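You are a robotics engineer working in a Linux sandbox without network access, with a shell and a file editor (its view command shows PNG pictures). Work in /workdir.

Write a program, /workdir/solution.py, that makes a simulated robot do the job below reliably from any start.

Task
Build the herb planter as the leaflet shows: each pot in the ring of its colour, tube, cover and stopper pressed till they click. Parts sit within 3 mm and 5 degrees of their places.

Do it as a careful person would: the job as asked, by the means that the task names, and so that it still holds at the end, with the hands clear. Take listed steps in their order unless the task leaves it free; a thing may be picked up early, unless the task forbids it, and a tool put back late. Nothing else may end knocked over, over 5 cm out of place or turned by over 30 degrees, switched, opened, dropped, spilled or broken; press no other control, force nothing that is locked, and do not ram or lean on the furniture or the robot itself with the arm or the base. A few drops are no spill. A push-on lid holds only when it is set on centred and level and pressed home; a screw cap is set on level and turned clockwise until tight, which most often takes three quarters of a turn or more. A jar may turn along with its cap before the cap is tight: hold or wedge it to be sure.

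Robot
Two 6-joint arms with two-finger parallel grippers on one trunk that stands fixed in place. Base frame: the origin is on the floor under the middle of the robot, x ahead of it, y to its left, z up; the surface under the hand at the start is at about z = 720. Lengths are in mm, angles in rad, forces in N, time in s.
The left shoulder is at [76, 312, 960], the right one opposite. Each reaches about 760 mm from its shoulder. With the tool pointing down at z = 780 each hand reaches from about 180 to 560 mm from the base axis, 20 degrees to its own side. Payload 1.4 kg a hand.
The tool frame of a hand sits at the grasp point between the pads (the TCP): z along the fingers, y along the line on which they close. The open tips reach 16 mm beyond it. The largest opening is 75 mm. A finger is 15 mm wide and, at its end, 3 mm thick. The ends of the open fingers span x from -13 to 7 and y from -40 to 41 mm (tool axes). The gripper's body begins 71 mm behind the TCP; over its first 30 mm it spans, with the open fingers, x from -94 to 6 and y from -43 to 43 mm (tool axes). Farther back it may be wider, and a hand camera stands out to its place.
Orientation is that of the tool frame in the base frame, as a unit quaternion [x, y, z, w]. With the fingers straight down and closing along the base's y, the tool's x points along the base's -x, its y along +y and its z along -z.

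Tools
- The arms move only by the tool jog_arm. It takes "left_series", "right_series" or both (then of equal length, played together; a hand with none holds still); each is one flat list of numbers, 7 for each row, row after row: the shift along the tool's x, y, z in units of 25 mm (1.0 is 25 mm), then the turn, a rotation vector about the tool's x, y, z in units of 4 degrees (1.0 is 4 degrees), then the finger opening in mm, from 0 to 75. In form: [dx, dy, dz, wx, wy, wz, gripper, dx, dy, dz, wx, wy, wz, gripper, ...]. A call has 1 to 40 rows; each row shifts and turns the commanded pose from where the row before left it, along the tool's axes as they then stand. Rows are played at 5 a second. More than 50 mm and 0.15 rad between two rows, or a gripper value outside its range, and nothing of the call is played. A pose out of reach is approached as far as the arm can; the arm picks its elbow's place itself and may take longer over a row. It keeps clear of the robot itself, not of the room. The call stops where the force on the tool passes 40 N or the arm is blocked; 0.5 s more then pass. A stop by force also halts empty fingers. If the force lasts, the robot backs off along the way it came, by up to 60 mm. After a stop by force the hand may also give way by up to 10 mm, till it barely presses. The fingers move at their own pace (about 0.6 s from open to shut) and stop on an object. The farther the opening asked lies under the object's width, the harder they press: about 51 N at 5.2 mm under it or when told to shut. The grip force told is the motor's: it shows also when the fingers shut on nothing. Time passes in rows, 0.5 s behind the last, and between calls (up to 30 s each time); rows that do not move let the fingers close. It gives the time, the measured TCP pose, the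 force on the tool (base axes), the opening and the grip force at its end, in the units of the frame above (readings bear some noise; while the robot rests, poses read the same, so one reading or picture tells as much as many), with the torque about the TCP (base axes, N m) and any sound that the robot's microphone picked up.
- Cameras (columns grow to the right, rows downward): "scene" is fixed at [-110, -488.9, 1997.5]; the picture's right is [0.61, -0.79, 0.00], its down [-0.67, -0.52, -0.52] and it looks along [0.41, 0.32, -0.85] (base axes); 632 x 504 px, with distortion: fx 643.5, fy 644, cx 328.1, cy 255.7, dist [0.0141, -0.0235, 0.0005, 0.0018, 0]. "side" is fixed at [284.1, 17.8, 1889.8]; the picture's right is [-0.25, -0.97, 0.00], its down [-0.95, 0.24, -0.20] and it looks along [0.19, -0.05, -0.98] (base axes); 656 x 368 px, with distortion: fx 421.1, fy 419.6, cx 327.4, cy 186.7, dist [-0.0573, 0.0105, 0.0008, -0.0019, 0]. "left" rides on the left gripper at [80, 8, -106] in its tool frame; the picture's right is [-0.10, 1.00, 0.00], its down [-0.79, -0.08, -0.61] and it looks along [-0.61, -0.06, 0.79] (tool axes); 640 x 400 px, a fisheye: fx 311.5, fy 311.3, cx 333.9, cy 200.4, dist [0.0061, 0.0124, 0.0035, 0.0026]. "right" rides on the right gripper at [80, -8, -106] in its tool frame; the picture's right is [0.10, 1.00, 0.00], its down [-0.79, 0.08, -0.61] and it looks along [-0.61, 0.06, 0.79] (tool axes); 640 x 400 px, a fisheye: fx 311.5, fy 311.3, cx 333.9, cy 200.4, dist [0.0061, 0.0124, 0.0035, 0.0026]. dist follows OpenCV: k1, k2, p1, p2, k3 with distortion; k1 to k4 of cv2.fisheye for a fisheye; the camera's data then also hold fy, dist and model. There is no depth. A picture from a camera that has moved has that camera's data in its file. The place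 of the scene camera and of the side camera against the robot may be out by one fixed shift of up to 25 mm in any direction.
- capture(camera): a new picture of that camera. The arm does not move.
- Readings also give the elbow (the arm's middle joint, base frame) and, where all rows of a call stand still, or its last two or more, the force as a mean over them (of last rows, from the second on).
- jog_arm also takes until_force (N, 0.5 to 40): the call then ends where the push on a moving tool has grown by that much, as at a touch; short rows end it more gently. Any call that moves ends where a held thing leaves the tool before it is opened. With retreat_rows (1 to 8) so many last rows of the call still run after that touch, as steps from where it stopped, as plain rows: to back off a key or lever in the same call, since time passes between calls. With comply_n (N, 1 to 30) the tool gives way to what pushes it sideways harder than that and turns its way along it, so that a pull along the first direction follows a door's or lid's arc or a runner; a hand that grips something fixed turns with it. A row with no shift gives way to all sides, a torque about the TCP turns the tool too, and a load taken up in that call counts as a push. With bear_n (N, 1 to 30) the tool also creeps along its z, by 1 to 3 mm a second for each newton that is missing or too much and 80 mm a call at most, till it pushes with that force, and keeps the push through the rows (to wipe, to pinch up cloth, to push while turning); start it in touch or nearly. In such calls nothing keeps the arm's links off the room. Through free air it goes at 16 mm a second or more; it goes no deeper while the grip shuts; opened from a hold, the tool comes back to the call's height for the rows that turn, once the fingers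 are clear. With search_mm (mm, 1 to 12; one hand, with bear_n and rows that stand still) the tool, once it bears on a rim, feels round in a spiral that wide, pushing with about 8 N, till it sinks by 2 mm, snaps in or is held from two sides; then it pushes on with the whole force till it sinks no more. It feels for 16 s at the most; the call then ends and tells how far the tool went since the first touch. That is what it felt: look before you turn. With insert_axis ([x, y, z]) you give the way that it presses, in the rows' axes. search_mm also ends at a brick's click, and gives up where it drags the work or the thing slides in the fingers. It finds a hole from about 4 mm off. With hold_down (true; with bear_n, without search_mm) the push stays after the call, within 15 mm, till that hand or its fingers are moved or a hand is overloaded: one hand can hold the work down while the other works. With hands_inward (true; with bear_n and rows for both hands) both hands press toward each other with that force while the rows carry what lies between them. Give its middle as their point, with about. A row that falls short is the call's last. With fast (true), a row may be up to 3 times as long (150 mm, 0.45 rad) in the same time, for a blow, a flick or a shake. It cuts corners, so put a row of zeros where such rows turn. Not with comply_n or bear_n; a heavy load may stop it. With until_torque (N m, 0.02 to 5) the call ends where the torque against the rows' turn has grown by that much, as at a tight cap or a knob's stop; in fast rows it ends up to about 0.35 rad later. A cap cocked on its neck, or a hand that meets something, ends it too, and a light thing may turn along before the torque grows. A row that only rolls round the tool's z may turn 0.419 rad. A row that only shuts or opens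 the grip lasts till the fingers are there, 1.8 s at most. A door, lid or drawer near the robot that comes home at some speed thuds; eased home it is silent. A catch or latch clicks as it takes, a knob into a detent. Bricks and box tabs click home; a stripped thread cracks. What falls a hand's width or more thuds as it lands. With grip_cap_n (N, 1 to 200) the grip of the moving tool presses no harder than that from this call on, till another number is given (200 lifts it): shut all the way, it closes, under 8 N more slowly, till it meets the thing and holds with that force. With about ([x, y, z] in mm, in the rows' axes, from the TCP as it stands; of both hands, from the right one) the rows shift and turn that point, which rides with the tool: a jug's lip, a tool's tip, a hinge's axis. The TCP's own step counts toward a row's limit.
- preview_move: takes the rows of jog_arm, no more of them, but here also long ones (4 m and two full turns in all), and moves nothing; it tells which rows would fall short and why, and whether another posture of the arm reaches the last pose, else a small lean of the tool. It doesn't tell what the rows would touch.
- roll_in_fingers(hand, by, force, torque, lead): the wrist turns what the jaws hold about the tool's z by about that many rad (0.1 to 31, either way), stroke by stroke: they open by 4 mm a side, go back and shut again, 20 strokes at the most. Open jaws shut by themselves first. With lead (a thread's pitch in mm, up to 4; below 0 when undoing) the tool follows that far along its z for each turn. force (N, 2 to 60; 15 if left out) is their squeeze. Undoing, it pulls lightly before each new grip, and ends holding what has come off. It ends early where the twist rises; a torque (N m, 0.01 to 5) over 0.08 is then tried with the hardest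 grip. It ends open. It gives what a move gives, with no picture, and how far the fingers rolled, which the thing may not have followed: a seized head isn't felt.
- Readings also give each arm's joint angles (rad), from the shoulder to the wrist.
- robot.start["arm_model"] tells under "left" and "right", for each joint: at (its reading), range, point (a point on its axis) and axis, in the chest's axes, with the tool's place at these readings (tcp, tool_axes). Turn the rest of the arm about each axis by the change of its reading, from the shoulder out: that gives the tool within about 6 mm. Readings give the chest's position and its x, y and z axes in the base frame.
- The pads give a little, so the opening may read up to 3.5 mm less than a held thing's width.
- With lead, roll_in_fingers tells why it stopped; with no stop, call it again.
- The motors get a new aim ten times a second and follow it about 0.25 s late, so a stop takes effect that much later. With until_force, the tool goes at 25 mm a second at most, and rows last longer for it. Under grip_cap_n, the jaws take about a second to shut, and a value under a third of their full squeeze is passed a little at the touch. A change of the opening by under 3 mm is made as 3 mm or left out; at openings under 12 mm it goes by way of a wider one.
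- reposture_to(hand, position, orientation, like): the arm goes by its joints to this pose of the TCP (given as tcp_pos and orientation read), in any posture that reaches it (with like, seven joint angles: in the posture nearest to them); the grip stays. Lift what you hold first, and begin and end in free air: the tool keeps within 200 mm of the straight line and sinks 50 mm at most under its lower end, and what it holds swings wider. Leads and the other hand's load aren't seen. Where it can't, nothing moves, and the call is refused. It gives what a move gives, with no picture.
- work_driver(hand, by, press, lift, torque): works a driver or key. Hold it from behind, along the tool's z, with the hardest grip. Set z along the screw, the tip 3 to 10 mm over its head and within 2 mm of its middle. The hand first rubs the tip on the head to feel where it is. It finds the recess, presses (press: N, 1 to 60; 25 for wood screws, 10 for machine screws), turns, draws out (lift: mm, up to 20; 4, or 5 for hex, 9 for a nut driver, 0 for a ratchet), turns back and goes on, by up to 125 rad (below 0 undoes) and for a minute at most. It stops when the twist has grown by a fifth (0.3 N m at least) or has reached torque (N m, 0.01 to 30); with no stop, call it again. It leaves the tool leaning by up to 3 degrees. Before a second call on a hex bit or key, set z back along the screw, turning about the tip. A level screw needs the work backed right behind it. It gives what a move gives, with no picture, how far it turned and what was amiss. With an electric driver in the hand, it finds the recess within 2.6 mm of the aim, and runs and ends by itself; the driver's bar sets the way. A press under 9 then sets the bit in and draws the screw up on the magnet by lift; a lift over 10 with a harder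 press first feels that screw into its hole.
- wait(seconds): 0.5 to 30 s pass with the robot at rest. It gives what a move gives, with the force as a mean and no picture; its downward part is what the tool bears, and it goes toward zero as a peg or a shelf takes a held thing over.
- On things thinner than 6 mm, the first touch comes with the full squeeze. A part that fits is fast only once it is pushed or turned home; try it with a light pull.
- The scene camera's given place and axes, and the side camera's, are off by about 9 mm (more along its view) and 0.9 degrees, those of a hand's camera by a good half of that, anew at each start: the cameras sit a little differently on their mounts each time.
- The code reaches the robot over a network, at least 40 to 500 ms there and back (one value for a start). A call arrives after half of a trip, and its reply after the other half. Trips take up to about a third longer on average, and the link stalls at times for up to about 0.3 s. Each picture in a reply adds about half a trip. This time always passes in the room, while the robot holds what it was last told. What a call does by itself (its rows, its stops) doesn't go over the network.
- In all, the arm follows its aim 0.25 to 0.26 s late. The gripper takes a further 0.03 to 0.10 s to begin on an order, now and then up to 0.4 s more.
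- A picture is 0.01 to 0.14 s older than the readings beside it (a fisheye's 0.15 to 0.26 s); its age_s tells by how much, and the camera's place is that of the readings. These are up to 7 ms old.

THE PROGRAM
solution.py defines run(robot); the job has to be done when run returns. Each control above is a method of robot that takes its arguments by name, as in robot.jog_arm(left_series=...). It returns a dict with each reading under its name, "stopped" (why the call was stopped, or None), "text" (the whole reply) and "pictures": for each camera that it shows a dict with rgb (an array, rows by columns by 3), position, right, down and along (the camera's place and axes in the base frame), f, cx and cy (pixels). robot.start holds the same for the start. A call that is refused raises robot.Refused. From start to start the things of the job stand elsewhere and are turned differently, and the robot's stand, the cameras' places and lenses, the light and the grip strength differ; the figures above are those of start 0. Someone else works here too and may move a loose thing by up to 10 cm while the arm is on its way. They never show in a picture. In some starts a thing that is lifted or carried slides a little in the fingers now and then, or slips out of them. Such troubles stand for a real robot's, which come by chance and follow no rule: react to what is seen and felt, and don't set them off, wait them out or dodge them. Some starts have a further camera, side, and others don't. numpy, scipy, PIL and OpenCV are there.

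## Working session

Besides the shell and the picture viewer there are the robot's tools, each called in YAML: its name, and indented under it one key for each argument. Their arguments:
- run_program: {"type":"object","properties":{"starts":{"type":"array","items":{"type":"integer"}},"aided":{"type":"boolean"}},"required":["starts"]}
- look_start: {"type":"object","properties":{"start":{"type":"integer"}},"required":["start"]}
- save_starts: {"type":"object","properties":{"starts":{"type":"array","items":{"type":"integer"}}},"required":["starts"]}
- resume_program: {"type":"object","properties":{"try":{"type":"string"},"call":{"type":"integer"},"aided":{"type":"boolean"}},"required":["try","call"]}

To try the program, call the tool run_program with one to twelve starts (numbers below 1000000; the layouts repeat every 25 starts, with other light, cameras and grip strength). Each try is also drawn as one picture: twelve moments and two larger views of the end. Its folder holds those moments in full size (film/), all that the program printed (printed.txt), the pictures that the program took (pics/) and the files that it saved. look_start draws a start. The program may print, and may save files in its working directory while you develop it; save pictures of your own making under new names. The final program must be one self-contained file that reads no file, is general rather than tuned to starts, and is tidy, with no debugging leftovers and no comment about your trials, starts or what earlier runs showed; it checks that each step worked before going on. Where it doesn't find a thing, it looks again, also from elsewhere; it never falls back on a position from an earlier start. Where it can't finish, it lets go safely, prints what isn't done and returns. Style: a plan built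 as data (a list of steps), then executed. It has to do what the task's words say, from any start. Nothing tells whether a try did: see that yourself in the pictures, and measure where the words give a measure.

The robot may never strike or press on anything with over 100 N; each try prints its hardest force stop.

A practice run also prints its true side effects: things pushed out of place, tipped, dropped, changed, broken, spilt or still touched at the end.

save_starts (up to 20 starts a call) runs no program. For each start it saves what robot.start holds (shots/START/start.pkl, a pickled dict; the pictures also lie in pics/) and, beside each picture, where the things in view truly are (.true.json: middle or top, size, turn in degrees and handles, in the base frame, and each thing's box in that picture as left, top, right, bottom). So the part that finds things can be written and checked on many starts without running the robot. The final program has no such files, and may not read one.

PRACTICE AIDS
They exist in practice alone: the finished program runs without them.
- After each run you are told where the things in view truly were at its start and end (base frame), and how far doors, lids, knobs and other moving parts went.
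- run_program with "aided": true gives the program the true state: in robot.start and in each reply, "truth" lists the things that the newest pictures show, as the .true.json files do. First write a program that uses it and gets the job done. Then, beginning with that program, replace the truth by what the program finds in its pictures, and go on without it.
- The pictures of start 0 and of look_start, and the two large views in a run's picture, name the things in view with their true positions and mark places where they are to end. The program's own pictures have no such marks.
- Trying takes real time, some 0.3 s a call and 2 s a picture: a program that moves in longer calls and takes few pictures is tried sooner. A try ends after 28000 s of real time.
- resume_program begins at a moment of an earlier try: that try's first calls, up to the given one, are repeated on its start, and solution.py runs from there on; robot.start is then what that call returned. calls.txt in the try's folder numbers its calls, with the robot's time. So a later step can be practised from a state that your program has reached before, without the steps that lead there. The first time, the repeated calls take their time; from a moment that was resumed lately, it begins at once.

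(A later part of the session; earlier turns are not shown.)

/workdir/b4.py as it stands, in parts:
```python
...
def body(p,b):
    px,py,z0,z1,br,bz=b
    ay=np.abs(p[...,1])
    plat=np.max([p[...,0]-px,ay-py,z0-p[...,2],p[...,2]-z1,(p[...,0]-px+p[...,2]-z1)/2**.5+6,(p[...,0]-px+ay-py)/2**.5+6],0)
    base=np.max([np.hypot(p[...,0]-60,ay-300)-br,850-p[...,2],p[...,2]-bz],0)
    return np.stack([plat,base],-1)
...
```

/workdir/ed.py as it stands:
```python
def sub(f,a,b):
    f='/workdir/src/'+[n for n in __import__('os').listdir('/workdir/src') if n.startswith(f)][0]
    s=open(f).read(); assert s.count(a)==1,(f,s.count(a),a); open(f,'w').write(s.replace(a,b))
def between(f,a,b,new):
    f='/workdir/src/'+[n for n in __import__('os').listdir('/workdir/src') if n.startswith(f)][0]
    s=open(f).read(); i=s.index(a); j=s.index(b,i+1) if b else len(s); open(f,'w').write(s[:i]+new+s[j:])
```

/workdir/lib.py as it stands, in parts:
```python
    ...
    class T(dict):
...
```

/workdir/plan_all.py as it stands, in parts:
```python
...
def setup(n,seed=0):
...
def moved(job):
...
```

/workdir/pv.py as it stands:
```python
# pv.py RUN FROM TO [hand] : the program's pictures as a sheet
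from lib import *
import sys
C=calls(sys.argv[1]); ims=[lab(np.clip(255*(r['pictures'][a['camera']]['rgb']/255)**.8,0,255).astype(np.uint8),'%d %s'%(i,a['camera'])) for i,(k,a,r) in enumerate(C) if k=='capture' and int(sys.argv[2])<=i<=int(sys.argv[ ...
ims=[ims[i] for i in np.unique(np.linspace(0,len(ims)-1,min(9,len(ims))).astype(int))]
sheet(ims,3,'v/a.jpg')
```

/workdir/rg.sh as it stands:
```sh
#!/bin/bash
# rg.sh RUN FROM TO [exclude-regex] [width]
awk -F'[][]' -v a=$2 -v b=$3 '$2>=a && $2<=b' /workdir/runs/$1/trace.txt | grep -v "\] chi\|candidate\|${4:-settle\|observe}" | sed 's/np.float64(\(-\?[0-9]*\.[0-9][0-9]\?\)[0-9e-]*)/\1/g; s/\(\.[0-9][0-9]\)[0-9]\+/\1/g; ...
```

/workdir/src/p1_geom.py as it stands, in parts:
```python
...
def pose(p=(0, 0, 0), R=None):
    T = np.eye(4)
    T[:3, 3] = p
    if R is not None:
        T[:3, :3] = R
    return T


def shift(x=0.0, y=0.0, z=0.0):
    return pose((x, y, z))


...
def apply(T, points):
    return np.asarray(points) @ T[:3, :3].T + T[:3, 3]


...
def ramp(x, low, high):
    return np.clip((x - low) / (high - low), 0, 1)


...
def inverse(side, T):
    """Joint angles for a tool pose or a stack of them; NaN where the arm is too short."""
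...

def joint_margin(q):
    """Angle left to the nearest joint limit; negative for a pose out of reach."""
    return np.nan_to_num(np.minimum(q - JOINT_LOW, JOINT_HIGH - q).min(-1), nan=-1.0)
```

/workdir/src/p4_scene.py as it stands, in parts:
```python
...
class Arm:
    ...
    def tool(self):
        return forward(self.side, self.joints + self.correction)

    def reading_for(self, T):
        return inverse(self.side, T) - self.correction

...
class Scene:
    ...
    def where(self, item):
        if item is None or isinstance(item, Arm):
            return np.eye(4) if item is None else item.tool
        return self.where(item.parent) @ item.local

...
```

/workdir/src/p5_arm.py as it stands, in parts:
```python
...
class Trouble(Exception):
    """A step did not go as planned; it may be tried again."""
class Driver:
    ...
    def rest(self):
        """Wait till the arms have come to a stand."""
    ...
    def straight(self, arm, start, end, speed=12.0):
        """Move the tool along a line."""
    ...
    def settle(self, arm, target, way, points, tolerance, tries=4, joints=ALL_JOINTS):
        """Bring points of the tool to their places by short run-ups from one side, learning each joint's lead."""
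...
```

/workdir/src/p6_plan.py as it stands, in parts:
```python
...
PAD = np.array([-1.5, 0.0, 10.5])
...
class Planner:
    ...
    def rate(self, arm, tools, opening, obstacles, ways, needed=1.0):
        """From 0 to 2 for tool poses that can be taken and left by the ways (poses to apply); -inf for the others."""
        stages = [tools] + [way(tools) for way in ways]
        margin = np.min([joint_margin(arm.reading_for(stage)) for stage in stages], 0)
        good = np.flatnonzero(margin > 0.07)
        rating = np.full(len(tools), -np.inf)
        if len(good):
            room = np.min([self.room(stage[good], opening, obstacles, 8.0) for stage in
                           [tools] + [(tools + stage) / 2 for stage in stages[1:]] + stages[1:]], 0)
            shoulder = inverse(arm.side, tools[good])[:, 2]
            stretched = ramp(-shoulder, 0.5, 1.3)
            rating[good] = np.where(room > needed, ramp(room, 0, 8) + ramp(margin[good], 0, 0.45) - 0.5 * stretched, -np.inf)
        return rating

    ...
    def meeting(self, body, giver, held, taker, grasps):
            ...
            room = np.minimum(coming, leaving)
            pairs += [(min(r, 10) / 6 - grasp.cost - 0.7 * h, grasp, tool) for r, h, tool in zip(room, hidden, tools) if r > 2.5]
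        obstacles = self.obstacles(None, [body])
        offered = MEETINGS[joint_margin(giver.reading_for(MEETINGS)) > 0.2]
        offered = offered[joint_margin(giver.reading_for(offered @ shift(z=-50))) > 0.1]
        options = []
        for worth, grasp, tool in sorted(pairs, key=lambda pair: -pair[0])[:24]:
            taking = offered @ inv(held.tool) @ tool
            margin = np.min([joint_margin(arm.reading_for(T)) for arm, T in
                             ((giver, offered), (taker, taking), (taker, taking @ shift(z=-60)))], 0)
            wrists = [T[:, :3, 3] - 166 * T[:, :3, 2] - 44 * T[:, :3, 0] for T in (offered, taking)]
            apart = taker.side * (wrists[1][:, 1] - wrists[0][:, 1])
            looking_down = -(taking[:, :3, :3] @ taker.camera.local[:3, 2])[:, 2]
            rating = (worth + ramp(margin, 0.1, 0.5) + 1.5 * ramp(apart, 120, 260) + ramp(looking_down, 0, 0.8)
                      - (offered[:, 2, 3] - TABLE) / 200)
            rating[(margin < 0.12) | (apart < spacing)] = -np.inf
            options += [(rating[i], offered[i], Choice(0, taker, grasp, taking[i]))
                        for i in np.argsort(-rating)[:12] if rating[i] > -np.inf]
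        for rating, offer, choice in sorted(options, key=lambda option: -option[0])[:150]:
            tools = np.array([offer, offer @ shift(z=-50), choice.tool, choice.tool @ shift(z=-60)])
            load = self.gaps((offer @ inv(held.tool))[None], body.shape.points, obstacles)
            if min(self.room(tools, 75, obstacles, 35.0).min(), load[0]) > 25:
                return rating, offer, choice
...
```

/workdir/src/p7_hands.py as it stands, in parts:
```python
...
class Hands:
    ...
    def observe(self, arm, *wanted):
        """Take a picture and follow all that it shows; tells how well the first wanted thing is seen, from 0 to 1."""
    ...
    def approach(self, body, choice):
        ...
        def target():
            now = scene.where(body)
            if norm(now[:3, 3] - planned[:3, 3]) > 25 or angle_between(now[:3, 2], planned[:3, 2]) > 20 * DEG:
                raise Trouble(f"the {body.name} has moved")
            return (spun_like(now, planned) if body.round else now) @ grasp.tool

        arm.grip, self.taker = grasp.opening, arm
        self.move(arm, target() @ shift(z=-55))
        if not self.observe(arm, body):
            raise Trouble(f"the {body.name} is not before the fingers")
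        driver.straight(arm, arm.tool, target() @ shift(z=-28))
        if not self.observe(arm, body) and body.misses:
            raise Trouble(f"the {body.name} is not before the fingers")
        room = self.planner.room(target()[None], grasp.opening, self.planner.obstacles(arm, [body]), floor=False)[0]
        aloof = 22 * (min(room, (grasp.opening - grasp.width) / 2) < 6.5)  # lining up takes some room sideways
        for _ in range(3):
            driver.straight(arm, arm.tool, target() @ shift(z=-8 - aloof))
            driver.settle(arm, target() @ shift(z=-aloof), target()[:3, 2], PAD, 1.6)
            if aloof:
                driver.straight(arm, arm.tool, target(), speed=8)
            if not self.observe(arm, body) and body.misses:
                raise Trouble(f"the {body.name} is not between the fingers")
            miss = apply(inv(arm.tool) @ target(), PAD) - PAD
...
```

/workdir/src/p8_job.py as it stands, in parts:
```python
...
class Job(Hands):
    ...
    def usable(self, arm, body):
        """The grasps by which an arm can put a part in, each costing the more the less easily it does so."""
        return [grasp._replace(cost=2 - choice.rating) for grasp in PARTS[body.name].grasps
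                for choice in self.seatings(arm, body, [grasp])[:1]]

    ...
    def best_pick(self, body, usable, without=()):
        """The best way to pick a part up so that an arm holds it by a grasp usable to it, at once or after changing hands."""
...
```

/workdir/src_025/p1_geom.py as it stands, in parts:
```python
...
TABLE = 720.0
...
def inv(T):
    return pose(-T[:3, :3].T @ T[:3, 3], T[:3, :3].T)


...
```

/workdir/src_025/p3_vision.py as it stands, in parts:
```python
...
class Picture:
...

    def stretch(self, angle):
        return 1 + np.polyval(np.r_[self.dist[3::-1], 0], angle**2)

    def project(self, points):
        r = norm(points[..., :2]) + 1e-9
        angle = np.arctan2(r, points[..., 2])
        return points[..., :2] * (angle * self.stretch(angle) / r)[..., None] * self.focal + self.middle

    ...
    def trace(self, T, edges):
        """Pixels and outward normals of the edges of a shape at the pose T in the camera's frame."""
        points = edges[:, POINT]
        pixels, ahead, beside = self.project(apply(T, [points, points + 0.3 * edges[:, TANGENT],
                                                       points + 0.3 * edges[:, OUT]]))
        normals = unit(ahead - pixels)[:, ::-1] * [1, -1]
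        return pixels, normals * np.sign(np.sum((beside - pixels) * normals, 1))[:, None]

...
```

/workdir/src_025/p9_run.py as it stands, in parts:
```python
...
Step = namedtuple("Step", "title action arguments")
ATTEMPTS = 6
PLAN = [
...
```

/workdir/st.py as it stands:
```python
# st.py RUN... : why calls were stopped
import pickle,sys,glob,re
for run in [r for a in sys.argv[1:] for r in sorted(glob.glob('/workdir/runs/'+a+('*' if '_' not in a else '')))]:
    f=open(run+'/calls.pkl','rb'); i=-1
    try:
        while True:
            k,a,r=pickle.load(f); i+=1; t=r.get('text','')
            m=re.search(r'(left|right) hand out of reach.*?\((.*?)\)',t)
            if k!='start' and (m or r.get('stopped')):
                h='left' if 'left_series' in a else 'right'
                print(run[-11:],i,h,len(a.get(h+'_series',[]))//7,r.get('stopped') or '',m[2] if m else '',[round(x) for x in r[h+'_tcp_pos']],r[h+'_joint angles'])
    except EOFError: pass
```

```bash
cd /workdir; export OMP_NUM_THREADS=1; bash rg.sh 025_start2 225 440 observe 190 | grep -v "option\|peck" | head -70; python pv.py 025_start2 235 410
```

```text
[233] search stopper 0.81 [ 0.96 -0.11 0.27 602.12 168.61 723.61]
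[233] fetch stopper left -3.61 8 [ -0.77 0.09 -0.64 0.11 0.99 -0. 0.63 -0.07 -0.77 607.11 168.05 736.69]
[244] settle left [-0.12 0.12 -0.33 0.11 0.05 0.06] [ 1.12 -1.75 0.36]
[246] settle left [-0.12 -0.11 0.42 -0.23 0.05 0.29] [-1.39 -1.36 -0.98]
[248] settle left [-0.01 -0.23 -0.1 0.11 0.28 0.18] [ 1.46 -0.14 2.32]
[250] settle left [-0.01 -0.63 0.47 -0.23 -0.13 0.18] [ 0.45 -1.2 3.56]
[251] TROUBLE press the stopper in the stopper is not between the fingers 
[265] search stopper 0.67 [ 0.95 -0.06 0.32 607.69 167.67 725.11]
[265] fetch stopper left 1.19 18 [ -0.86 0.05 -0.51 0.06 1. -0. 0.51 -0.03 -0.86 615.26 167.2 738.17]
[266] heard/stopped None stopped in row 9 (left hand): the arm was blocked; the commanded pose is now the measured one
[267] TROUBLE press the stopper in the left arm was stopped on its way 
[281] search stopper 0.77 [ 0.94 -0.05 0.34 600.27 167.89 724.74]
[281] fetch stopper left 1.19 18 [ -0.85 0.04 -0.53 0.05 1. -0. 0.53 -0.03 -0.85 607.49 167.53 738. ]
[292] settle left [ 0.08 0.36 0.15 -0.64 0.22 -0.04] [ 0.34 0.97 -3.52]
[294] settle left [-0.04 0.48 0.15 0.45 0.22 0.13] [-4.75 0.8 -6.63]
[296] settle left [-0.04 0.36 0.21 0.45 -0.07 0.13] [-4.86 -0.12 -5.92]
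[298] settle left [-0.04 0.13 -1. -0.01 0.22 0.13] [ 5.23 -1.95 3.68]
[299] take miss stopper [-6.79 -0.68 -0.41]
[302] settle left [ 0.1 -0.24 -0.03 -0.41 -0.06 -0.17] [ 2.79 -0.13 2.96]
[304] settle left [ 0.1 -0.24 0.66 -0.29 -0.06 0. ] [-1.86 0.83 -1.08]
[306] settle left [-0.02 -0.12 0.2 0.22 0.06 0.23] [-1.82 -0.25 -0.53]
[308] settle left [-0.07 -0.24 0.6 -0.29 0.17 0.12] [-1.82 -0.46 -0.79]
[309] take miss stopper [ 1.1 0.38 -0.8 ]
[310] gripped 25.4 58.0
[313] in hand stopper 0.73 [-1.21 -0.02 -1.55 0. 0.02 0. ]
[317] in hand stopper 0.85 [-1.73 0.02 -2.17 0.01 0.01 0. ]
[331] fetch stopper left -1.15 18 [ -0.82 -0.01 -0.58 -0.01 1. 0. 0.58 0. -0.82 397.85 263.23 751.17]
[341] settle left [ 0.12 -0.14 -0.24 -0.26 0.1 -0.22] [3.46 0.44 2.03]
[343] settle left [ 0. -0.14 0.04 -0.14 0.1 0.06] [ 0.64 -0.13 0.72]
[344] take miss stopper [-2.48 1.17 0.57]
[347] settle left [ 0.03 0.12 -0.04 -0.1 0.21 0.03] [-0.06 0.42 -0.59]
[348] take miss stopper [-0.69 1.15 0.86]
[349] gripped 25.4 58.3
[352] in hand stopper 0.69 [ 1.12 -0.29 0.52 -0.01 -0.02 -0. ]
[352] meeting 2.42 [ -0.5 0.5 -0.71 0.87 0.29 -0.41 0. -0.82 -0.57 490. 160. 850. ] [ -0.94 -0.05 0.33 0.28 0.38 0.88 -0.17 0.92 -0.35 492.82 136.15 849.67]
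[356] in hand stopper 0 [ 1.11 -0.3 0.45 -0.01 -0.02 0. ]
[366] settle right [ 0.6 -0.23 2.63 -1.41 -1.38 -0.07] [ -4.71 3.54 -14.11]
[368] settle right [ 0.6 0.06 1.14 -0.38 -1.67 0.5 ] [ -3.2 4.08 -11.03]
[371] settle right [ 0.37 -0.92 3.26 -1.7 -1.09 0.21] [-3.4 1.78 -9.98]
[373] settle right [ 0.37 -1.03 2.86 -0.89 -1.32 0.1 ] [-3.06 1.79 -8. ]
[374] take miss stopper [-3.18 -7.99 13.74]
[375] TROUBLE press the stopper in the right arm cannot reach 
[378] meeting 2.35 [ -0.5 0.5 -0.71 0.87 0.29 -0.41 0. -0.82 -0.57 490. 160. 850. ] [ -0.95 -0.04 0.32 0.29 0.38 0.88 -0.15 0.93 -0.34 492.14 136.75 849.35]
[383] in hand stopper 0 [ 1.09 -0.27 -0.35 -0. -0.01 0. ]
[393] settle right [ 0.34 0.94 0.1 0.76 -1.03 -0.21] [ -3.79 1.56 -14.22]
[395] settle right [ 0.11 -0.04 3.02 -0.1 0.35 0.47] [ -8.07 -2.44 -17.33]
[397] settle right [ 0.11 -0.84 2.28 -1.14 0.46 -0.1 ] [-3.89 0.18 -2.83]
[399] settle right [ 0.23 0.54 -0.41 -0.62 0.63 0.19] [-2.99 2.24 -2.22]
[400] take miss stopper [11.03 -7.2 6.19]
[403] settle right [-0.79 -0.83 0.86 -0.62 0.07 0.07] [ 6.38 -5.83 4.43]
[405] settle right [-0.68 -0.83 0.86 -0.39 0.3 0.19] [ 4.6 -5.31 4.56]
[407] settle right [-0.5 -0.83 1.03 -0.1 -0.04 0.19] [ 3.17 -4.43 2.48]
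[409] settle right [-0.22 -0.83 1.03 0.01 0.07 0.19] [ 0.49 -2.45 2.58]
[410] take miss stopper [ 0.9 1.56 -5.68]
[413] settle right [-0.18 0.07 -0.14 -0.33 0.12 -0.22] [ 1.9 -0.9 0.8]
[415] settle right [-0.07 -0.04 0.95 -0.44 0.12 -0.11] [-1.57 -1.55 -4.05]
[417] settle right [-0.01 -0.04 0.14 0.19 0.23 0.29] [-1.15 -0.57 -0.55]
[418] take miss stopper [ 1.08 -0.5 -1.64]
[419] gripped 25.4 58.3
[426] in hand stopper 0.86 [-0.42 0.35 0.76 0.01 -0.04 -0. ]
[430] in hand stopper 0.70 [-0.41 0.29 0.83 0.01 -0.03 0. ]
[431] lookers 2
[434] in hand stopper 0.73 [-0.05 0.34 0.69 0.02 -0.05 0. ]
[437] settle right [ 0.31 0.75 0.96 0.44 -0.41 -0.24] [-1.23 0.86 -0.03]
[439] settle right [ 0.02 0.57 0.96 0.44 -0.35 -0.3 ] [ 0.58 -0.5 -0.05]
```

View /workdir/v/a.jpg

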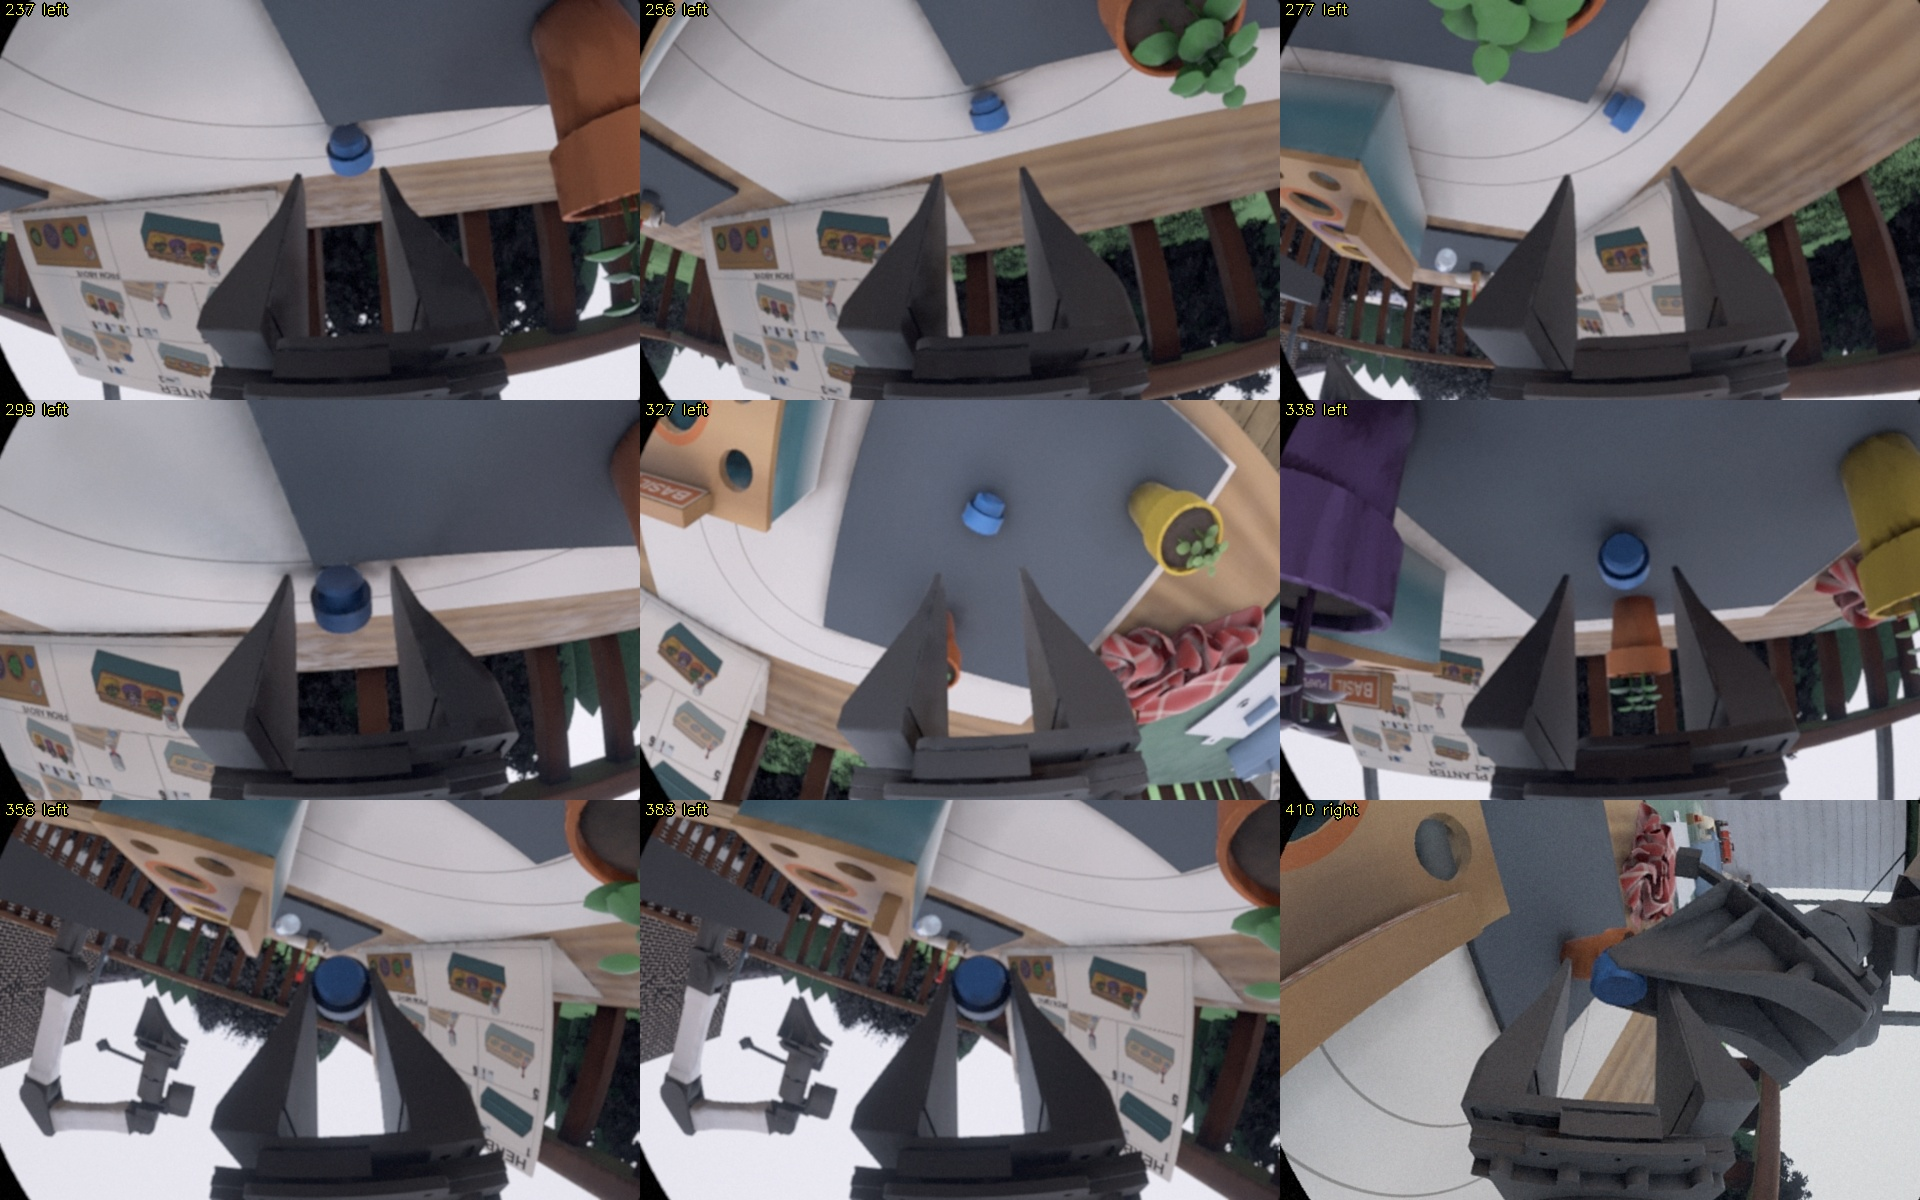

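```bash
cd /workdir; export OMP_NUM_THREADS=1; python - <<'E'
from ed import *
sub('p1','''def joint_margin(q):''','''def stretch(q):
    """From 0 to 1, how near an arm is to its full length, where it follows its commands badly."""
    return ramp(-np.nan_to_num(q[..., 2]), 0.5, 1.3)


def joint_margin(q):''')
sub('p6','''        margin = np.min([joint_margin(arm.reading_for(stage)) for stage in stages], 0)
        good''','''        margin = np.min([joint_margin(arm.reading_for(stage)) for stage in stages], 0)
        good''')
sub('p6','''            shoulder = inverse(arm.side, tools[good])[:, 2]
            stretched = ramp(-shoulder, 0.5, 1.3)
            rating[good] = np.where(room > needed, ramp(room, 0, 8) + ramp(margin[good], 0, 0.45) - 0.5 * stretched, -np.inf)
''','''            ease = ramp(margin[good], 0, 0.45) - stretch(arm.reading_for(tools[good]))
            rating[good] = np.where(room > needed, ramp(room, 0, 8) + ease, -np.inf)
''')
sub('p6','''            margin = np.min([joint_margin(arm.reading_for(T)) for arm, T in
                             ((giver, offered), (taker, taking), (taker, taking @ shift(z=-60)))], 0)
''','''            readings = np.array([giver.reading_for(offered), taker.reading_for(taking), taker.reading_for(taking @ shift(z=-60))])
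            margin = joint_margin(readings).min(0)
''')
sub('p6','''                      - (offered[:, 2, 3] - TABLE) / 200)''','''                      - 3 * stretch(readings).max(0) - (offered[:, 2, 3] - TABLE) / 200)''')
between('p7','        aloof = 22','            if not self.observe(arm, body) and body.misses:\n                raise Trouble(f"the {body.name} is not between','''        # Lining up takes some room sideways; where there is little, it is done before the fingers reach the body.
        aloof = 22 * (body.parent in self.arms or min(room, (grasp.opening - grasp.width) / 2) < 6.5)
        lag = np.zeros(3)
        for _ in range(3):
            driver.straight(arm, arm.tool, target() @ shift(z=-8 - aloof))
            driver.settle(arm, target() @ shift(z=-aloof), target()[:3, 2], PAD, 1.6)
            if aloof:
                driver.straight(arm, arm.tool, target() @ pose(lag), speed=8)
                driver.rest()
                trace("descent", apply(inv(arm.tool) @ target(), PAD) - PAD)
                lag += 0.6 * np.clip(apply(inv(arm.tool) @ target(), PAD) - PAD, -4, 4)
''')
sub('p9','ATTEMPTS = 6','ATTEMPTS = 8')
E
sed -i 's/def stretch(self, angle)/def bend(self, angle)/; s/self\.stretch(/self.bend(/' src/p3_vision.py
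python plan_all.py 0 13 14 8 10 2 > /tmp/a.txt 2>&1 & python plan_all.py 0 1 4 6 9 12 > /tmp/b.txt 2>&1; wait; cat /tmp/a.txt /tmp/b.txt; python - <<'E'
from plan_all import *
for n in (13,14,16,17,10):
    job=setup(n); moved(job); b=job.scene['deck']; c=job.best_pick(b,{a:job.usable(a,b) for a in job.arms}); print(n,c and (c.arm.name,round(c.rating,2),c.grasp.width,c.tool[:3].T.ravel()))
E
python build.py rec.py t_job.py
```

```text
13 375,2 deck:rPUT-0.5@270,-291 19s
14 375,-34 deck:rPUT-0.5@263,-396 yell:l-2.5@623,328 16s
8 aside yellow pot True 375,-10 yell:l-4.0@315,295 29s
10 375,-46 16s
2 375,-10 stop:l-3.2@619,156 18s
1 375,38 17s
4 375,-46 15s
6 375,-130 tube:r-3.8@578,-546 14s
9 375,-130 16s
12 375,-10 tube:r-2.3@489,-373 16s
13 None
14 None
16 ('right', np.float64(1.9), 14, array([  -0.5 ,    0.84,   -0.21,    0.86,    0.52,    0.  ,    0.11,   -0.18,   -0.98,  315.26, -345.79,  769.96]))
17 ('right', np.float64(1.86), 14, array([  -0.03,    1.  ,    0.  ,    1.  ,    0.03,    0.  ,    0.  ,    0.  ,   -1.  ,  314.8 , -244.14,  770.5 ]))
10 ('right', np.float64(1.9), 14, array([   0.15,    0.97,   -0.21,    0.99,   -0.16,    0.  ,   -0.03,   -0.21,   -0.98,  329.93, -372.1 ,  769.96]))
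```

run_program:
  starts: [14,13,10,1,4,6,9,12]
  aided: true

```text
start 14: the program ran to its end; ended at 1218 s after 874 calls; force stops 0; side effects: none; picture: runs/027_start14/film.png
truly, at the start (base frame, mm): teal planter middle [515.0, -50.0, 755.0], turned -90.0 degrees; planter deck middle [263.0, -396.0, 750.0], turned 94.0 degrees; basil pot middle [470.0, 201.0, 778.0], turned 169.0 degrees; purple basil pot middle [331.0, 312.0, 777.0], turned 61.0 degrees; oregano pot middle [623.0, 328.0, 746.0], turned -98.0 degrees; level float middle [469.0, -343.0, 779.0], turned -86.0 degrees; gauge tube middle [508.0, -292.0, 745.0], turned 164.0 degrees; gauge cover middle [283.0, -231.0, 747.0], turned -38.0 degrees; filler stopper middle [344.0, 166.0, 741.0], turned 141.0 degrees; herb pot board middle [405.0, 240.0, 725.0], turned -90.0 degrees; planter parts board middle [388.0, -339.0, 734.0], turned -86.0 degrees; red towel middle [449.0, 502.0, 742.0], its own corners [[406.0, 397.0, 746.0], [538.0, 437.0, 723.0], [459.0, 464.0, 780.0], [350.0, 610.0, 723.0]], 19% lying open
truly, at the end (base frame, mm): teal planter middle [403.0, -33.0, 755.0], turned -91.0 degrees; planter deck middle [403.0, -33.0, 803.0], turned -91.0 degrees; basil pot middle [389.0, 15.0, 800.0], turned 5.0 degrees; purple basil pot middle [387.0, -52.0, 799.0], turned -145.0 degrees; oregano pot middle [386.0, -119.0, 798.0], turned -94.0 degrees; level float middle [426.0, 67.0, 790.0], turned -7.0 degrees; gauge tube middle [427.0, 67.0, 780.0], turned 146.0 degrees; gauge cover middle [427.0, 67.0, 838.0], turned 163.0 degrees; filler stopper middle [377.0, 68.0, 800.0], turned 21.0 degrees; planter parts board middle [388.0, -339.0, 734.0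], turned -86.0 degrees; herb pot board middle [405.0, 240.0, 725.0], turned -90.0 degrees; red towel middle [449.0, 502.0, 742.0], its own corners [[406.0, 397.0, 746.0], [538.0, 437.0, 723.0], [459.0, 464.0, 780.0], [350.0, 610.0, 723.0]], 19% lying open
lay the deck into the planter: the right arm has no clear path
lay the deck into the planter: the right arm has no clear path
lay the deck into the planter: the right arm has no clear path
lay the deck into the planter: the right arm has no clear path
lay the deck into the planter: the right arm has no clear path
lay the deck into the planter: the right arm has no clear path
press the stopper in: the left arm was stopped on its way
The planter is built.

start 13: the program ran to its end; ended at 1328 s after 815 calls; force stops 0; side effects: none; picture: runs/027_start13/film.png
truly, at the start (base frame, mm): teal planter middle [515.0, 0.0, 755.0], turned -90.0 degrees; planter deck middle [270.0, -291.0, 751.0], turned 76.0 degrees; basil pot middle [415.0, 156.0, 778.0], turned 180.0 degrees; purple basil pot middle [650.0, 233.0, 746.0], turned -80.0 degrees; oregano pot middle [307.0, 220.0, 776.0], turned 180.0 degrees; level float middle [468.0, -311.0, 779.0], turned -96.0 degrees; gauge tube middle [513.0, -183.0, 744.0], turned 62.0 degrees; gauge cover middle [484.0, -363.0, 747.0], turned -164.0 degrees; filler stopper middle [338.0, 319.0, 741.0], turned 51.0 degrees; herb pot board middle [413.0, 281.0, 725.0], turned -88.0 degrees; planter parts board middle [390.0, -292.0, 734.0], turned -96.0 degrees; red towel middle [449.0, 552.0, 742.0], its own corners [[406.0, 447.0, 746.0], [538.0, 487.0, 723.0], [459.0, 514.0, 780.0], [350.0, 660.0, 723.0]], 19% lying open
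truly, at the end (base frame, mm): teal planter middle [376.0, -12.0, 755.0], turned -92.0 degrees; planter deck middle [376.0, -12.0, 803.0], turned -92.0 degrees; basil pot middle [362.0, 36.0, 800.0], turned -33.0 degrees; purple basil pot middle [359.0, -31.0, 799.0], turned -119.0 degrees; oregano pot middle [356.0, -98.0, 798.0], turned 105.0 degrees; level float middle [402.0, 87.0, 790.0], turned -20.0 degrees; gauge tube middle [402.0, 87.0, 780.0], turned 105.0 degrees; gauge cover middle [402.0, 87.0, 838.0], turned -161.0 degrees; filler stopper middle [353.0, 89.0, 800.0], turned 50.0 degrees; herb pot board middle [413.0, 281.0, 725.0], turned -88.0 degrees; planter parts board middle [390.0, -292.0, 734.0], turned -96.0 degrees; red towel middle [449.0, 552.0, 742.0], its own corners [[406.0, 447.0, 746.0], [538.0, 487.0, 723.0], [459.0, 514.0, 780.0], [350.0, 660.0, 723.0]], 19% lying open
The planter is built.

start 10: the program ran to its end; ended at 1084 s after 722 calls; force stops 0; side effects: none; picture: runs/027_start10/film.png
truly, at the start (base frame, mm): teal planter middle [546.0, -49.0, 755.0], turned -83.0 degrees; planter deck middle [375.0, -388.0, 751.0], turned 81.0 degrees; basil pot middle [296.0, 216.0, 778.0], turned -118.0 degrees; purple basil pot middle [483.0, 165.0, 777.0], turned -28.0 degrees; oregano pot middle [384.0, 319.0, 776.0], turned 113.0 degrees; level float middle [528.0, -370.0, 779.0], turned -96.0 degrees; gauge tube middle [539.0, -420.0, 745.0], turned 73.0 degrees; gauge cover middle [477.0, -442.0, 747.0], turned 56.0 degrees; filler stopper middle [458.0, 296.0, 741.0], turned 148.0 degrees; planter parts board middle [449.0, -352.0, 734.0], turned -96.0 degrees; herb pot board middle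 [438.0, 236.0, 725.0], turned -90.0 degrees
truly, at the end (base frame, mm): teal planter middle [378.0, -42.0, 755.0], turned -90.0 degrees; planter deck middle [379.0, -41.0, 803.0], turned -90.0 degrees; basil pot middle [362.0, 7.0, 800.0], turned 91.0 degrees; purple basil pot middle [363.0, -60.0, 799.0], turned -42.0 degrees; oregano pot middle [362.0, -127.0, 798.0], turned 20.0 degrees; level float middle [401.0, 59.0, 790.0], turned -8.0 degrees; gauge tube middle [401.0, 59.0, 780.0], turned 146.0 degrees; gauge cover middle [401.0, 59.0, 838.0], turned -168.0 degrees; filler stopper middle [351.0, 59.0, 800.0], turned 44.0 degrees; planter parts board middle [449.0, -352.0, 734.0], turned -96.0 degrees; herb pot board middle [438.0, 236.0, 725.0], turned -90.0 degrees; red towel middle [499.0, 502.0, 742.0], its own corners [[456.0, 397.0, 746.0], [588.0, 437.0, 723.0], [509.0, 464.0, 780.0], [400.0, 609.0, 723.0]], 19% lying open
The planter is built.

start 1: the program ran to its end; ended at 1266 s after 894 calls; force stops 0; side effects: none; picture: runs/027_start1/film.png
truly, at the start (base frame, mm): teal planter middle [565.0, 50.0, 755.0], turned -90.0 degrees; planter deck middle [371.0, -239.0, 751.0], turned -88.0 degrees; basil pot middle [564.0, 235.0, 778.0], turned 58.0 degrees; purple basil pot middle [444.0, 236.0, 777.0], turned -131.0 degrees; oregano pot middle [319.0, 229.0, 776.0], turned 70.0 degrees; level float middle [532.0, -242.0, 779.0], turned -88.0 degrees; gauge tube middle [467.0, -208.0, 745.0], turned 160.0 degrees; gauge cover middle [493.0, -340.0, 747.0], turned -100.0 degrees; filler stopper middle [566.0, 305.0, 741.0], turned -83.0 degrees; herb pot board middle [457.0, 341.0, 725.0], turned -92.0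 degrees; planter parts board middle [451.0, -236.0, 734.0], turned -88.0 degrees
truly, at the end (base frame, mm): teal planter middle [389.0, 39.0, 755.0], turned -89.0 degrees; planter deck middle [389.0, 40.0, 803.0], turned -89.0 degrees; basil pot middle [372.0, 87.0, 800.0], turned -81.0 degrees; purple basil pot middle [372.0, 21.0, 799.0], turned 101.0 degrees; oregano pot middle [374.0, -46.0, 798.0], turned 26.0 degrees; level float middle [409.0, 140.0, 790.0], turned -2.0 degrees; gauge tube middle [409.0, 140.0, 780.0], turned 137.0 degrees; gauge cover middle [409.0, 140.0, 838.0], turned 133.0 degrees; filler stopper middle [359.0, 139.0, 800.0], turned 90.0 degrees; herb pot board middle [457.0, 341.0, 725.0], turned -92.0 degrees; planter parts board middle [451.0, -236.0, 734.0], turned -88.0 degrees; red towel middle [499.0, 602.0, 742.0], its own corners [[456.0, 497.0, 746.0], [588.0, 537.0, 723.0], [509.0, 564.0, 780.0], [400.0, 709.0, 723.0]], 19% lying open
lay the deck into the planter: the right arm was stopped on its way
lay the deck into the planter: the right arm was stopped on its way
The planter is built.

start 4: the program ran to its end; ended at 1263 s after 893 calls; force stops 0; side effects: none; picture: runs/027_start4/film.png
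truly, at the start (base frame, mm): teal planter middle [551.0, -60.0, 755.0], turned -99.0 degrees; planter deck middle [444.0, -403.0, 751.0], turned -80.0 degrees; basil pot middle [553.0, 150.0, 778.0], turned -88.0 degrees; purple basil pot middle [380.0, 187.0, 777.0], turned 116.0 degrees; oregano pot middle [639.0, 231.0, 776.0], turned 167.0 degrees; level float middle [575.0, -389.0, 779.0], turned -90.0 degrees; gauge tube middle [559.0, -312.0, 745.0], turned 155.0 degrees; gauge cover middle [562.0, -250.0, 747.0], turned -162.0 degrees; filler stopper middle [558.0, 333.0, 741.0], turned 131.0 degrees; herb pot board middle [508.0, 236.0, 725.0], turned -91.0 degrees; planter parts board middle [495.0, -379.0, 734.0], turned -90.0 degrees
truly, at the end (base frame, mm): teal planter middle [396.0, -36.0, 755.0], turned -90.0 degrees; planter deck middle [397.0, -37.0, 803.0], turned -90.0 degrees; basil pot middle [382.0, 11.0, 800.0], turned 162.0 degrees; purple basil pot middle [382.0, -55.0, 799.0], turned 55.0 degrees; oregano pot middle [381.0, -123.0, 798.0], turned 108.0 degrees; level float middle [420.0, 62.0, 790.0], turned -28.0 degrees; gauge tube middle [420.0, 63.0, 780.0], turned -44.0 degrees; gauge cover middle [420.0, 63.0, 838.0], turned 45.0 degrees; filler stopper middle [370.0, 63.0, 800.0], turned 86.0 degrees; planter parts board middle [495.0, -379.0, 734.0], turned -90.0 degrees; herb pot board middle [508.0, 236.0, 725.0], turned -91.0 degrees; red towel middle [549.0, 502.0, 742.0], its own corners [[506.0, 397.0, 746.0], [638.0, 437.0, 723.0], [559.0, 464.0, 780.0], [450.0, 609.0, 723.0]], 19% lying open
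The planter is built.

start 6: the program ran to its end; ended at 1040 s after 753 calls; force stops 0; side effects: none; picture: runs/027_start6/film.png
truly, at the start (base frame, mm): teal planter middle [519.0, -196.0, 755.0], turned -92.0 degrees; planter deck middle [365.0, -496.0, 751.0], turned -96.0 degrees; basil pot middle [310.0, 119.0, 778.0], turned 42.0 degrees; purple basil pot middle [558.0, 240.0, 777.0], turned 117.0 degrees; oregano pot middle [483.0, 37.0, 776.0], turned -73.0 degrees; level float middle [524.0, -522.0, 779.0], turned -96.0 degrees; gauge tube middle [578.0, -546.0, 745.0], turned 130.0 degrees; gauge cover middle [574.0, -426.0, 747.0], turned -85.0 degrees; filler stopper middle [416.0, 23.0, 741.0], turned -87.0 degrees; herb pot board middle [448.0, 143.0, 725.0], turned -89.0 degrees; planter parts board middle [445.0, -504.0, 734.0], turned -96.0 degrees; red towel middle [499.0, 402.0, 742.0], its own corners [[456.0, 297.0, 746.0], [588.0, 337.0, 723.0], [509.0, 364.0, 780.0], [400.0, 510.0, 723.0]], 19% lying open
truly, at the end (base frame, mm): teal planter middle [395.0, -136.0, 755.0], turned -91.0 degrees; planter deck middle [395.0, -136.0, 803.0], turned -91.0 degrees; basil pot middle [380.0, -88.0, 800.0], turned 70.0 degrees; purple basil pot middle [380.0, -154.0, 799.0], turned 58.0 degrees; oregano pot middle [377.0, -221.0, 798.0], turned -48.0 degrees; level float middle [419.0, -36.0, 790.0], turned -12.0 degrees; gauge tube middle [419.0, -36.0, 780.0], turned 139.0 degrees; gauge cover middle [419.0, -36.0, 838.0], turned 171.0 degrees; filler stopper middle [369.0, -35.0, 800.0], turned 169.0 degrees; red towel middle [499.0, 402.0, 742.0], its own corners [[456.0, 297.0, 746.0], [588.0, 337.0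, 723.0], [509.0, 364.0, 780.0], [400.0, 510.0, 723.0]], 19% lying open; planter parts board middle [445.0, -504.0, 734.0], turned -96.0 degrees; herb pot board middle [448.0, 143.0, 725.0], turned -89.0 degrees
press the cover on: the right arm was stopped on its way
The planter is built.

start 9: the program ran to its end; ended at 1466 s after 842 calls; force stops 0; side effects: none; picture: runs/027_start9/film.png
truly, at the start (base frame, mm): teal planter middle [544.0, -113.0, 755.0], turned -96.0 degrees; planter deck middle [368.0, -457.0, 751.0], turned -119.0 degrees; basil pot middle [531.0, 273.0, 778.0], turned 84.0 degrees; purple basil pot middle [503.0, 146.0, 777.0], turned -168.0 degrees; oregano pot middle [612.0, 101.0, 776.0], turned 153.0 degrees; level float middle [511.0, -424.0, 779.0], turned -92.0 degrees; gauge tube middle [571.0, -411.0, 745.0], turned 99.0 degrees; gauge cover middle [578.0, -319.0, 747.0], turned -129.0 degrees; filler stopper middle [358.0, 57.0, 741.0], turned -159.0 degrees; red towel middle [499.0, 452.0, 742.0], its own corners [[456.0, 347.0, 746.0], [588.0, 387.0, 723.0], [509.0, 414.0, 780.0], [400.0, 559.0, 723.0]], 19% lying open; planter parts board middle [432.0, -411.0, 734.0], turned -92.0 degrees; herb pot board middle [469.0, 183.0, 725.0], turned -90.0 degrees; proofing box lid middle [525.0, 835.0, 739.0], turned -90.0 degrees
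truly, at the end (base frame, mm): teal planter middle [388.0, -122.0, 755.0], turned -90.0 degrees; planter deck middle [389.0, -122.0, 803.0], turned -90.0 degrees; basil pot middle [372.0, -74.0, 800.0], turned -3.0 degrees; purple basil pot middle [373.0, -141.0, 799.0], turned -153.0 degrees; oregano pot middle [407.0, 275.0, 776.0], turned -177.0 degrees; level float middle [410.0, -21.0, 790.0], turned -17.0 degrees; gauge tube middle [410.0, -21.0, 780.0], turned 61.0 degrees; gauge cover middle [410.0, -21.0, 838.0], turned 92.0 degrees; filler stopper middle [360.0, -22.0, 800.0], turned 37.0 degrees; planter parts board middle [432.0, -411.0, 734.0], turned -92.0 degrees; red towel middle [499.0, 452.0, 742.0], its own corners [[456.0, 347.0, 746.0], [588.0, 387.0, 723.0], [509.0, 414.0, 780.0], [400.0, 559.0, 723.0]], 19% lying open; herb pot board middle [469.0, 183.0, 725.0], turned -90.0 degrees
set the purple pot in its ring: the left arm was stopped on its way
set the yellow pot in its ring: the left arm was stopped on its way
set the yellow pot in its ring: the right arm was stopped on its way
set the yellow pot in its ring: the right arm was stopped on its way
set the yellow pot in its ring: the right arm was stopped on its way
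set the yellow pot in its ring: the right arm was stopped on its way
set the yellow pot in its ring: the right arm was stopped on its way
set the yellow pot in its ring: the right arm was stopped on its way
set the yellow pot in its ring: the right arm was stopped on its way
Not done: set the yellow pot in its ring; check that the deck still lies flat; check that the pots still sit

start 12: the program ran to its end; ended at 1363 s after 775 calls; force stops 0; side effects: none; picture: runs/027_start12/film.png
truly, at the start (base frame, mm): teal planter middle [546.0, -13.0, 755.0], turned -93.0 degrees; planter deck middle [363.0, -328.0, 751.0], turned -102.0 degrees; basil pot middle [528.0, 385.0, 778.0], turned -91.0 degrees; purple basil pot middle [348.0, 269.0, 777.0], turned 134.0 degrees; oregano pot middle [405.0, 161.0, 776.0], turned 46.0 degrees; level float middle [530.0, -315.0, 779.0], turned -93.0 degrees; gauge tube middle [490.0, -373.0, 745.0], turned -60.0 degrees; gauge cover middle [538.0, -207.0, 747.0], turned -10.0 degrees; filler stopper middle [366.0, 400.0, 741.0], turned -101.0 degrees; planter parts board middle [451.0, -300.0, 734.0], turned -93.0 degrees; herb pot board middle [436.0, 291.0, 725.0], turned -91.0 degrees
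truly, at the end (base frame, mm): teal planter middle [391.0, -19.0, 755.0], turned -94.0 degrees; planter deck middle [390.0, -19.0, 803.0], turned -94.0 degrees; basil pot middle [377.0, 30.0, 800.0], turned 114.0 degrees; purple basil pot middle [373.0, -37.0, 799.0], turned 94.0 degrees; oregano pot middle [368.0, -104.0, 798.0], turned -20.0 degrees; level float middle [420.0, 79.0, 790.0], turned -62.0 degrees; gauge tube middle [419.0, 79.0, 780.0], turned 42.0 degrees; gauge cover middle [419.0, 79.0, 838.0], turned -154.0 degrees; filler stopper middle [369.0, 83.0, 800.0], turned -106.0 degrees; planter parts board middle [451.0, -300.0, 734.0], turned -93.0 degrees; herb pot board middle [436.0, 291.0, 725.0], turned -91.0 degrees; red towel middle [499.0, 552.0, 742.0], its own corners [[456.0, 447.0, 746.0], [588.0, 487.0, 723.0], [509.0, 514.0, 780.0], [400.0, 659.0, 723.0]], 19% lying open
The planter is built.
```

```bash
cd /workdir; export OMP_NUM_THREADS=1; python sm.py 027 | cut -c1-900; python st.py 027 | cut -c1-230
```

```text
027_start1 find@42 | draw@75 | deck@205 fr <111 left tool> !112:right arm was stopped on its w fr <139 left tool> !140:right arm was stopped on its w fr p1 | stopper@338 fl fl p2 | tube@487 fr fr H p1 | float@561 fr p1 | cover@684 fr H p3 | orange@749 fl p1 | purple@803 fl p1 | yellow@857 fl p1 | chk@868 | chk@893 | end@894 | time 1914 cpu 176
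027_start10 find@42 | draw@88 | deck@168 fr p2 | stopper@252 fl p3 | tube@376 fr H p3 | float@448 fr p1 | cover@535 fr p2 | orange@588 fl p1 | purple@639 fl p1 | yellow@687 fl p1 | chk@696 | chk@721 | end@722 | time 1816 cpu 152
027_start12 find@42 | draw@80 | deck@143 fr p1 | stopper@220 fl p1 | tube@350 fr H p2 | float@426 fr p2 | cover@573 fr H P12 p4 | orange@625 fl p1 | purple@680 fl p1 | yellow@735 fl p1 | chk@744 | chk@774 | end@775 | time 1967 cpu 155
027_start13 find@41 | draw@78 | deck@196 fr fr p1 | stopper@269 fl p1 | tube@394 fr H p1 | float@461 fr p1 | cover@566 fr H p3 | orange@615 fl p1 | purple@727 fl H p1 | yellow@780 fl p1 | chk@789 | chk@814 | end@815 | time 1962 cpu 173
027_start14 find@42 | draw@82 | deck@201 fr !109:right arm has no clear path !110:right arm has no clear path !112:right arm has no clear path !114:right arm has no clear path !116:right arm has no clear path fr !153:right arm has no clear path p2 | stopper@346 fl !341:left arm was stopped on its wa p9 | tube@472 fr H p3 | float@540 fr p1 | cover@632 fr H p1 | orange@697 fl p1 | purple@751 fl p1 | yellow@835 fl H p1 | chk@847 | chk@873 | end@874 | time 1945 cpu 195
027_start4 find@42 | draw@83 | deck@153 fr p1 | stopper@221 fl p1 | tube@318 fr H p1 | float@386 fr p1 | cover@595 fl fl H p3 | orange@648 fl p1 | purple@701 fl p1 | yellow@771 fl p1 | chk@867 | chk@892 | end@893 | time 1919 cpu 189
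027_start6 find@42 | draw@80 | deck@137 fr p1 | stopper@220 fr p2 | tube@343 fr H p2 | float@414 fr p2 | cover@557 fr <475 None stopped in row 8 (right hand): the arm was bl> !476:right arm was stopped on its w P12 P20 p2 | orange@608 fr p1 | purple@665 fl p1 | yellow@721 fr p1 | chk@729 | chk@752 | end@753 | time 1756 cpu 150
027_start9 find@42 | draw@94 | deck@157 fr p1 | stopper@243 fr p2 | tube@351 fr H p1 | float@429 fr p2 | cover@575 fr H p4 | orange@646 fl p1 | purple@761 fl <673 left tool> !674:left arm was stopped on its wa fl H p1 | end@842 fl !810:left arm was stopped on its wa !813:right arm was stopped on its w !816:right arm was stopped on its w !819:right arm was stopped on its w !822:right arm was stopped on its w !825:right arm was stopped on its w !828:right arm was stopped on its w !831:right arm was stopped on its w | time 2064 cpu 167
/027_start1 111 right 7 stopped in row 7 (right hand): the held thing left the tool; the commanded pose is now the measured one  [419, -269, 818] [0.113, 0.476, 0.0, 1.88, 0.766, 1.372, -1.538]
/027_start1 139 right 7 stopped in row 7 (right hand): the held thing left the tool; the commanded pose is now the measured one  [417, -249, 815] [0.07, 0.475, 0.0, 1.902, 0.737, 1.161, -1.555]
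027_start14 340 left 3  row 2: the arm would meet the other arm; short by 5.0 mm and 0.0 rad [371, 61, 815] [0.665, 0.696, 0.0, 1.543, 0.843, 1.489, -0.4]
/027_start6 475 right 8 stopped in row 8 (right hand): the arm was blocked; the commanded pose is now the measured one  [402, -35, 862] [0.688, 0.255, 0.0, 2.41, -0.538, 1.681, 0.138]
/027_start9 673 left 7 stopped in row 7 (left hand): the held thing left the tool; the commanded pose is now the measured one  [496, 145, 846] [0.38, 0.684, 0.0, 1.438, 0.721, 1.822, 0.565]
/027_start9 809 left 6  row 5: the arm would meet the other arm; short by 7.0 mm and 0.017 rad [367, -202, 885] [1.141, 1.0, 0.0, 0.834, 0.747, 2.152, 0.625]
/027_start9 812 right 5  row 1: the arm would meet the other arm; short by 8.0 mm and 0.017 rad [271, -323, 964] [-0.096, -0.089, 0.0, 1.969, 1.23, 1.545, -0.157]
/027_start9 815 right 5  row 1: the arm would meet the other arm; short by 6.0 mm and 0.0 rad [269, -323, 968] [-0.096, -0.089, 0.0, 1.953, 1.258, 1.546, -0.157]
/027_start9 818 right 5  row 1: the arm would meet the other arm; short by 8.0 mm and 0.0 rad [266, -323, 969] [-0.096, -0.089, 0.0, 1.951, 1.267, 1.546, -0.157]
/027_start9 821 right 5  row 1: the arm would meet the other arm; short by 7.0 mm and 0.0 rad [264, -323, 970] [-0.096, -0.089, 0.0, 1.951, 1.278, 1.546, -0.157]
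/027_start9 824 right 5  row 1: the arm would meet the other arm; short by 7.0 mm and 0.0 rad [262, -322, 970] [-0.096, -0.089, 0.0, 1.951, 1.288, 1.546, -0.157]
/027_start9 827 right 5  row 1: the arm would meet the other arm; short by 7.0 mm and 0.017 rad [261, -322, 970] [-0.096, -0.089, 0.0, 1.951, 1.293, 1.546, -0.157]
/027_start9 830 right 5  row 1: the arm would meet the other arm; short by 7.0 mm and 0.017 rad [260, -322, 970] [-0.094, -0.089, 0.0, 1.95, 1.299, 1.546, -0.157]
```

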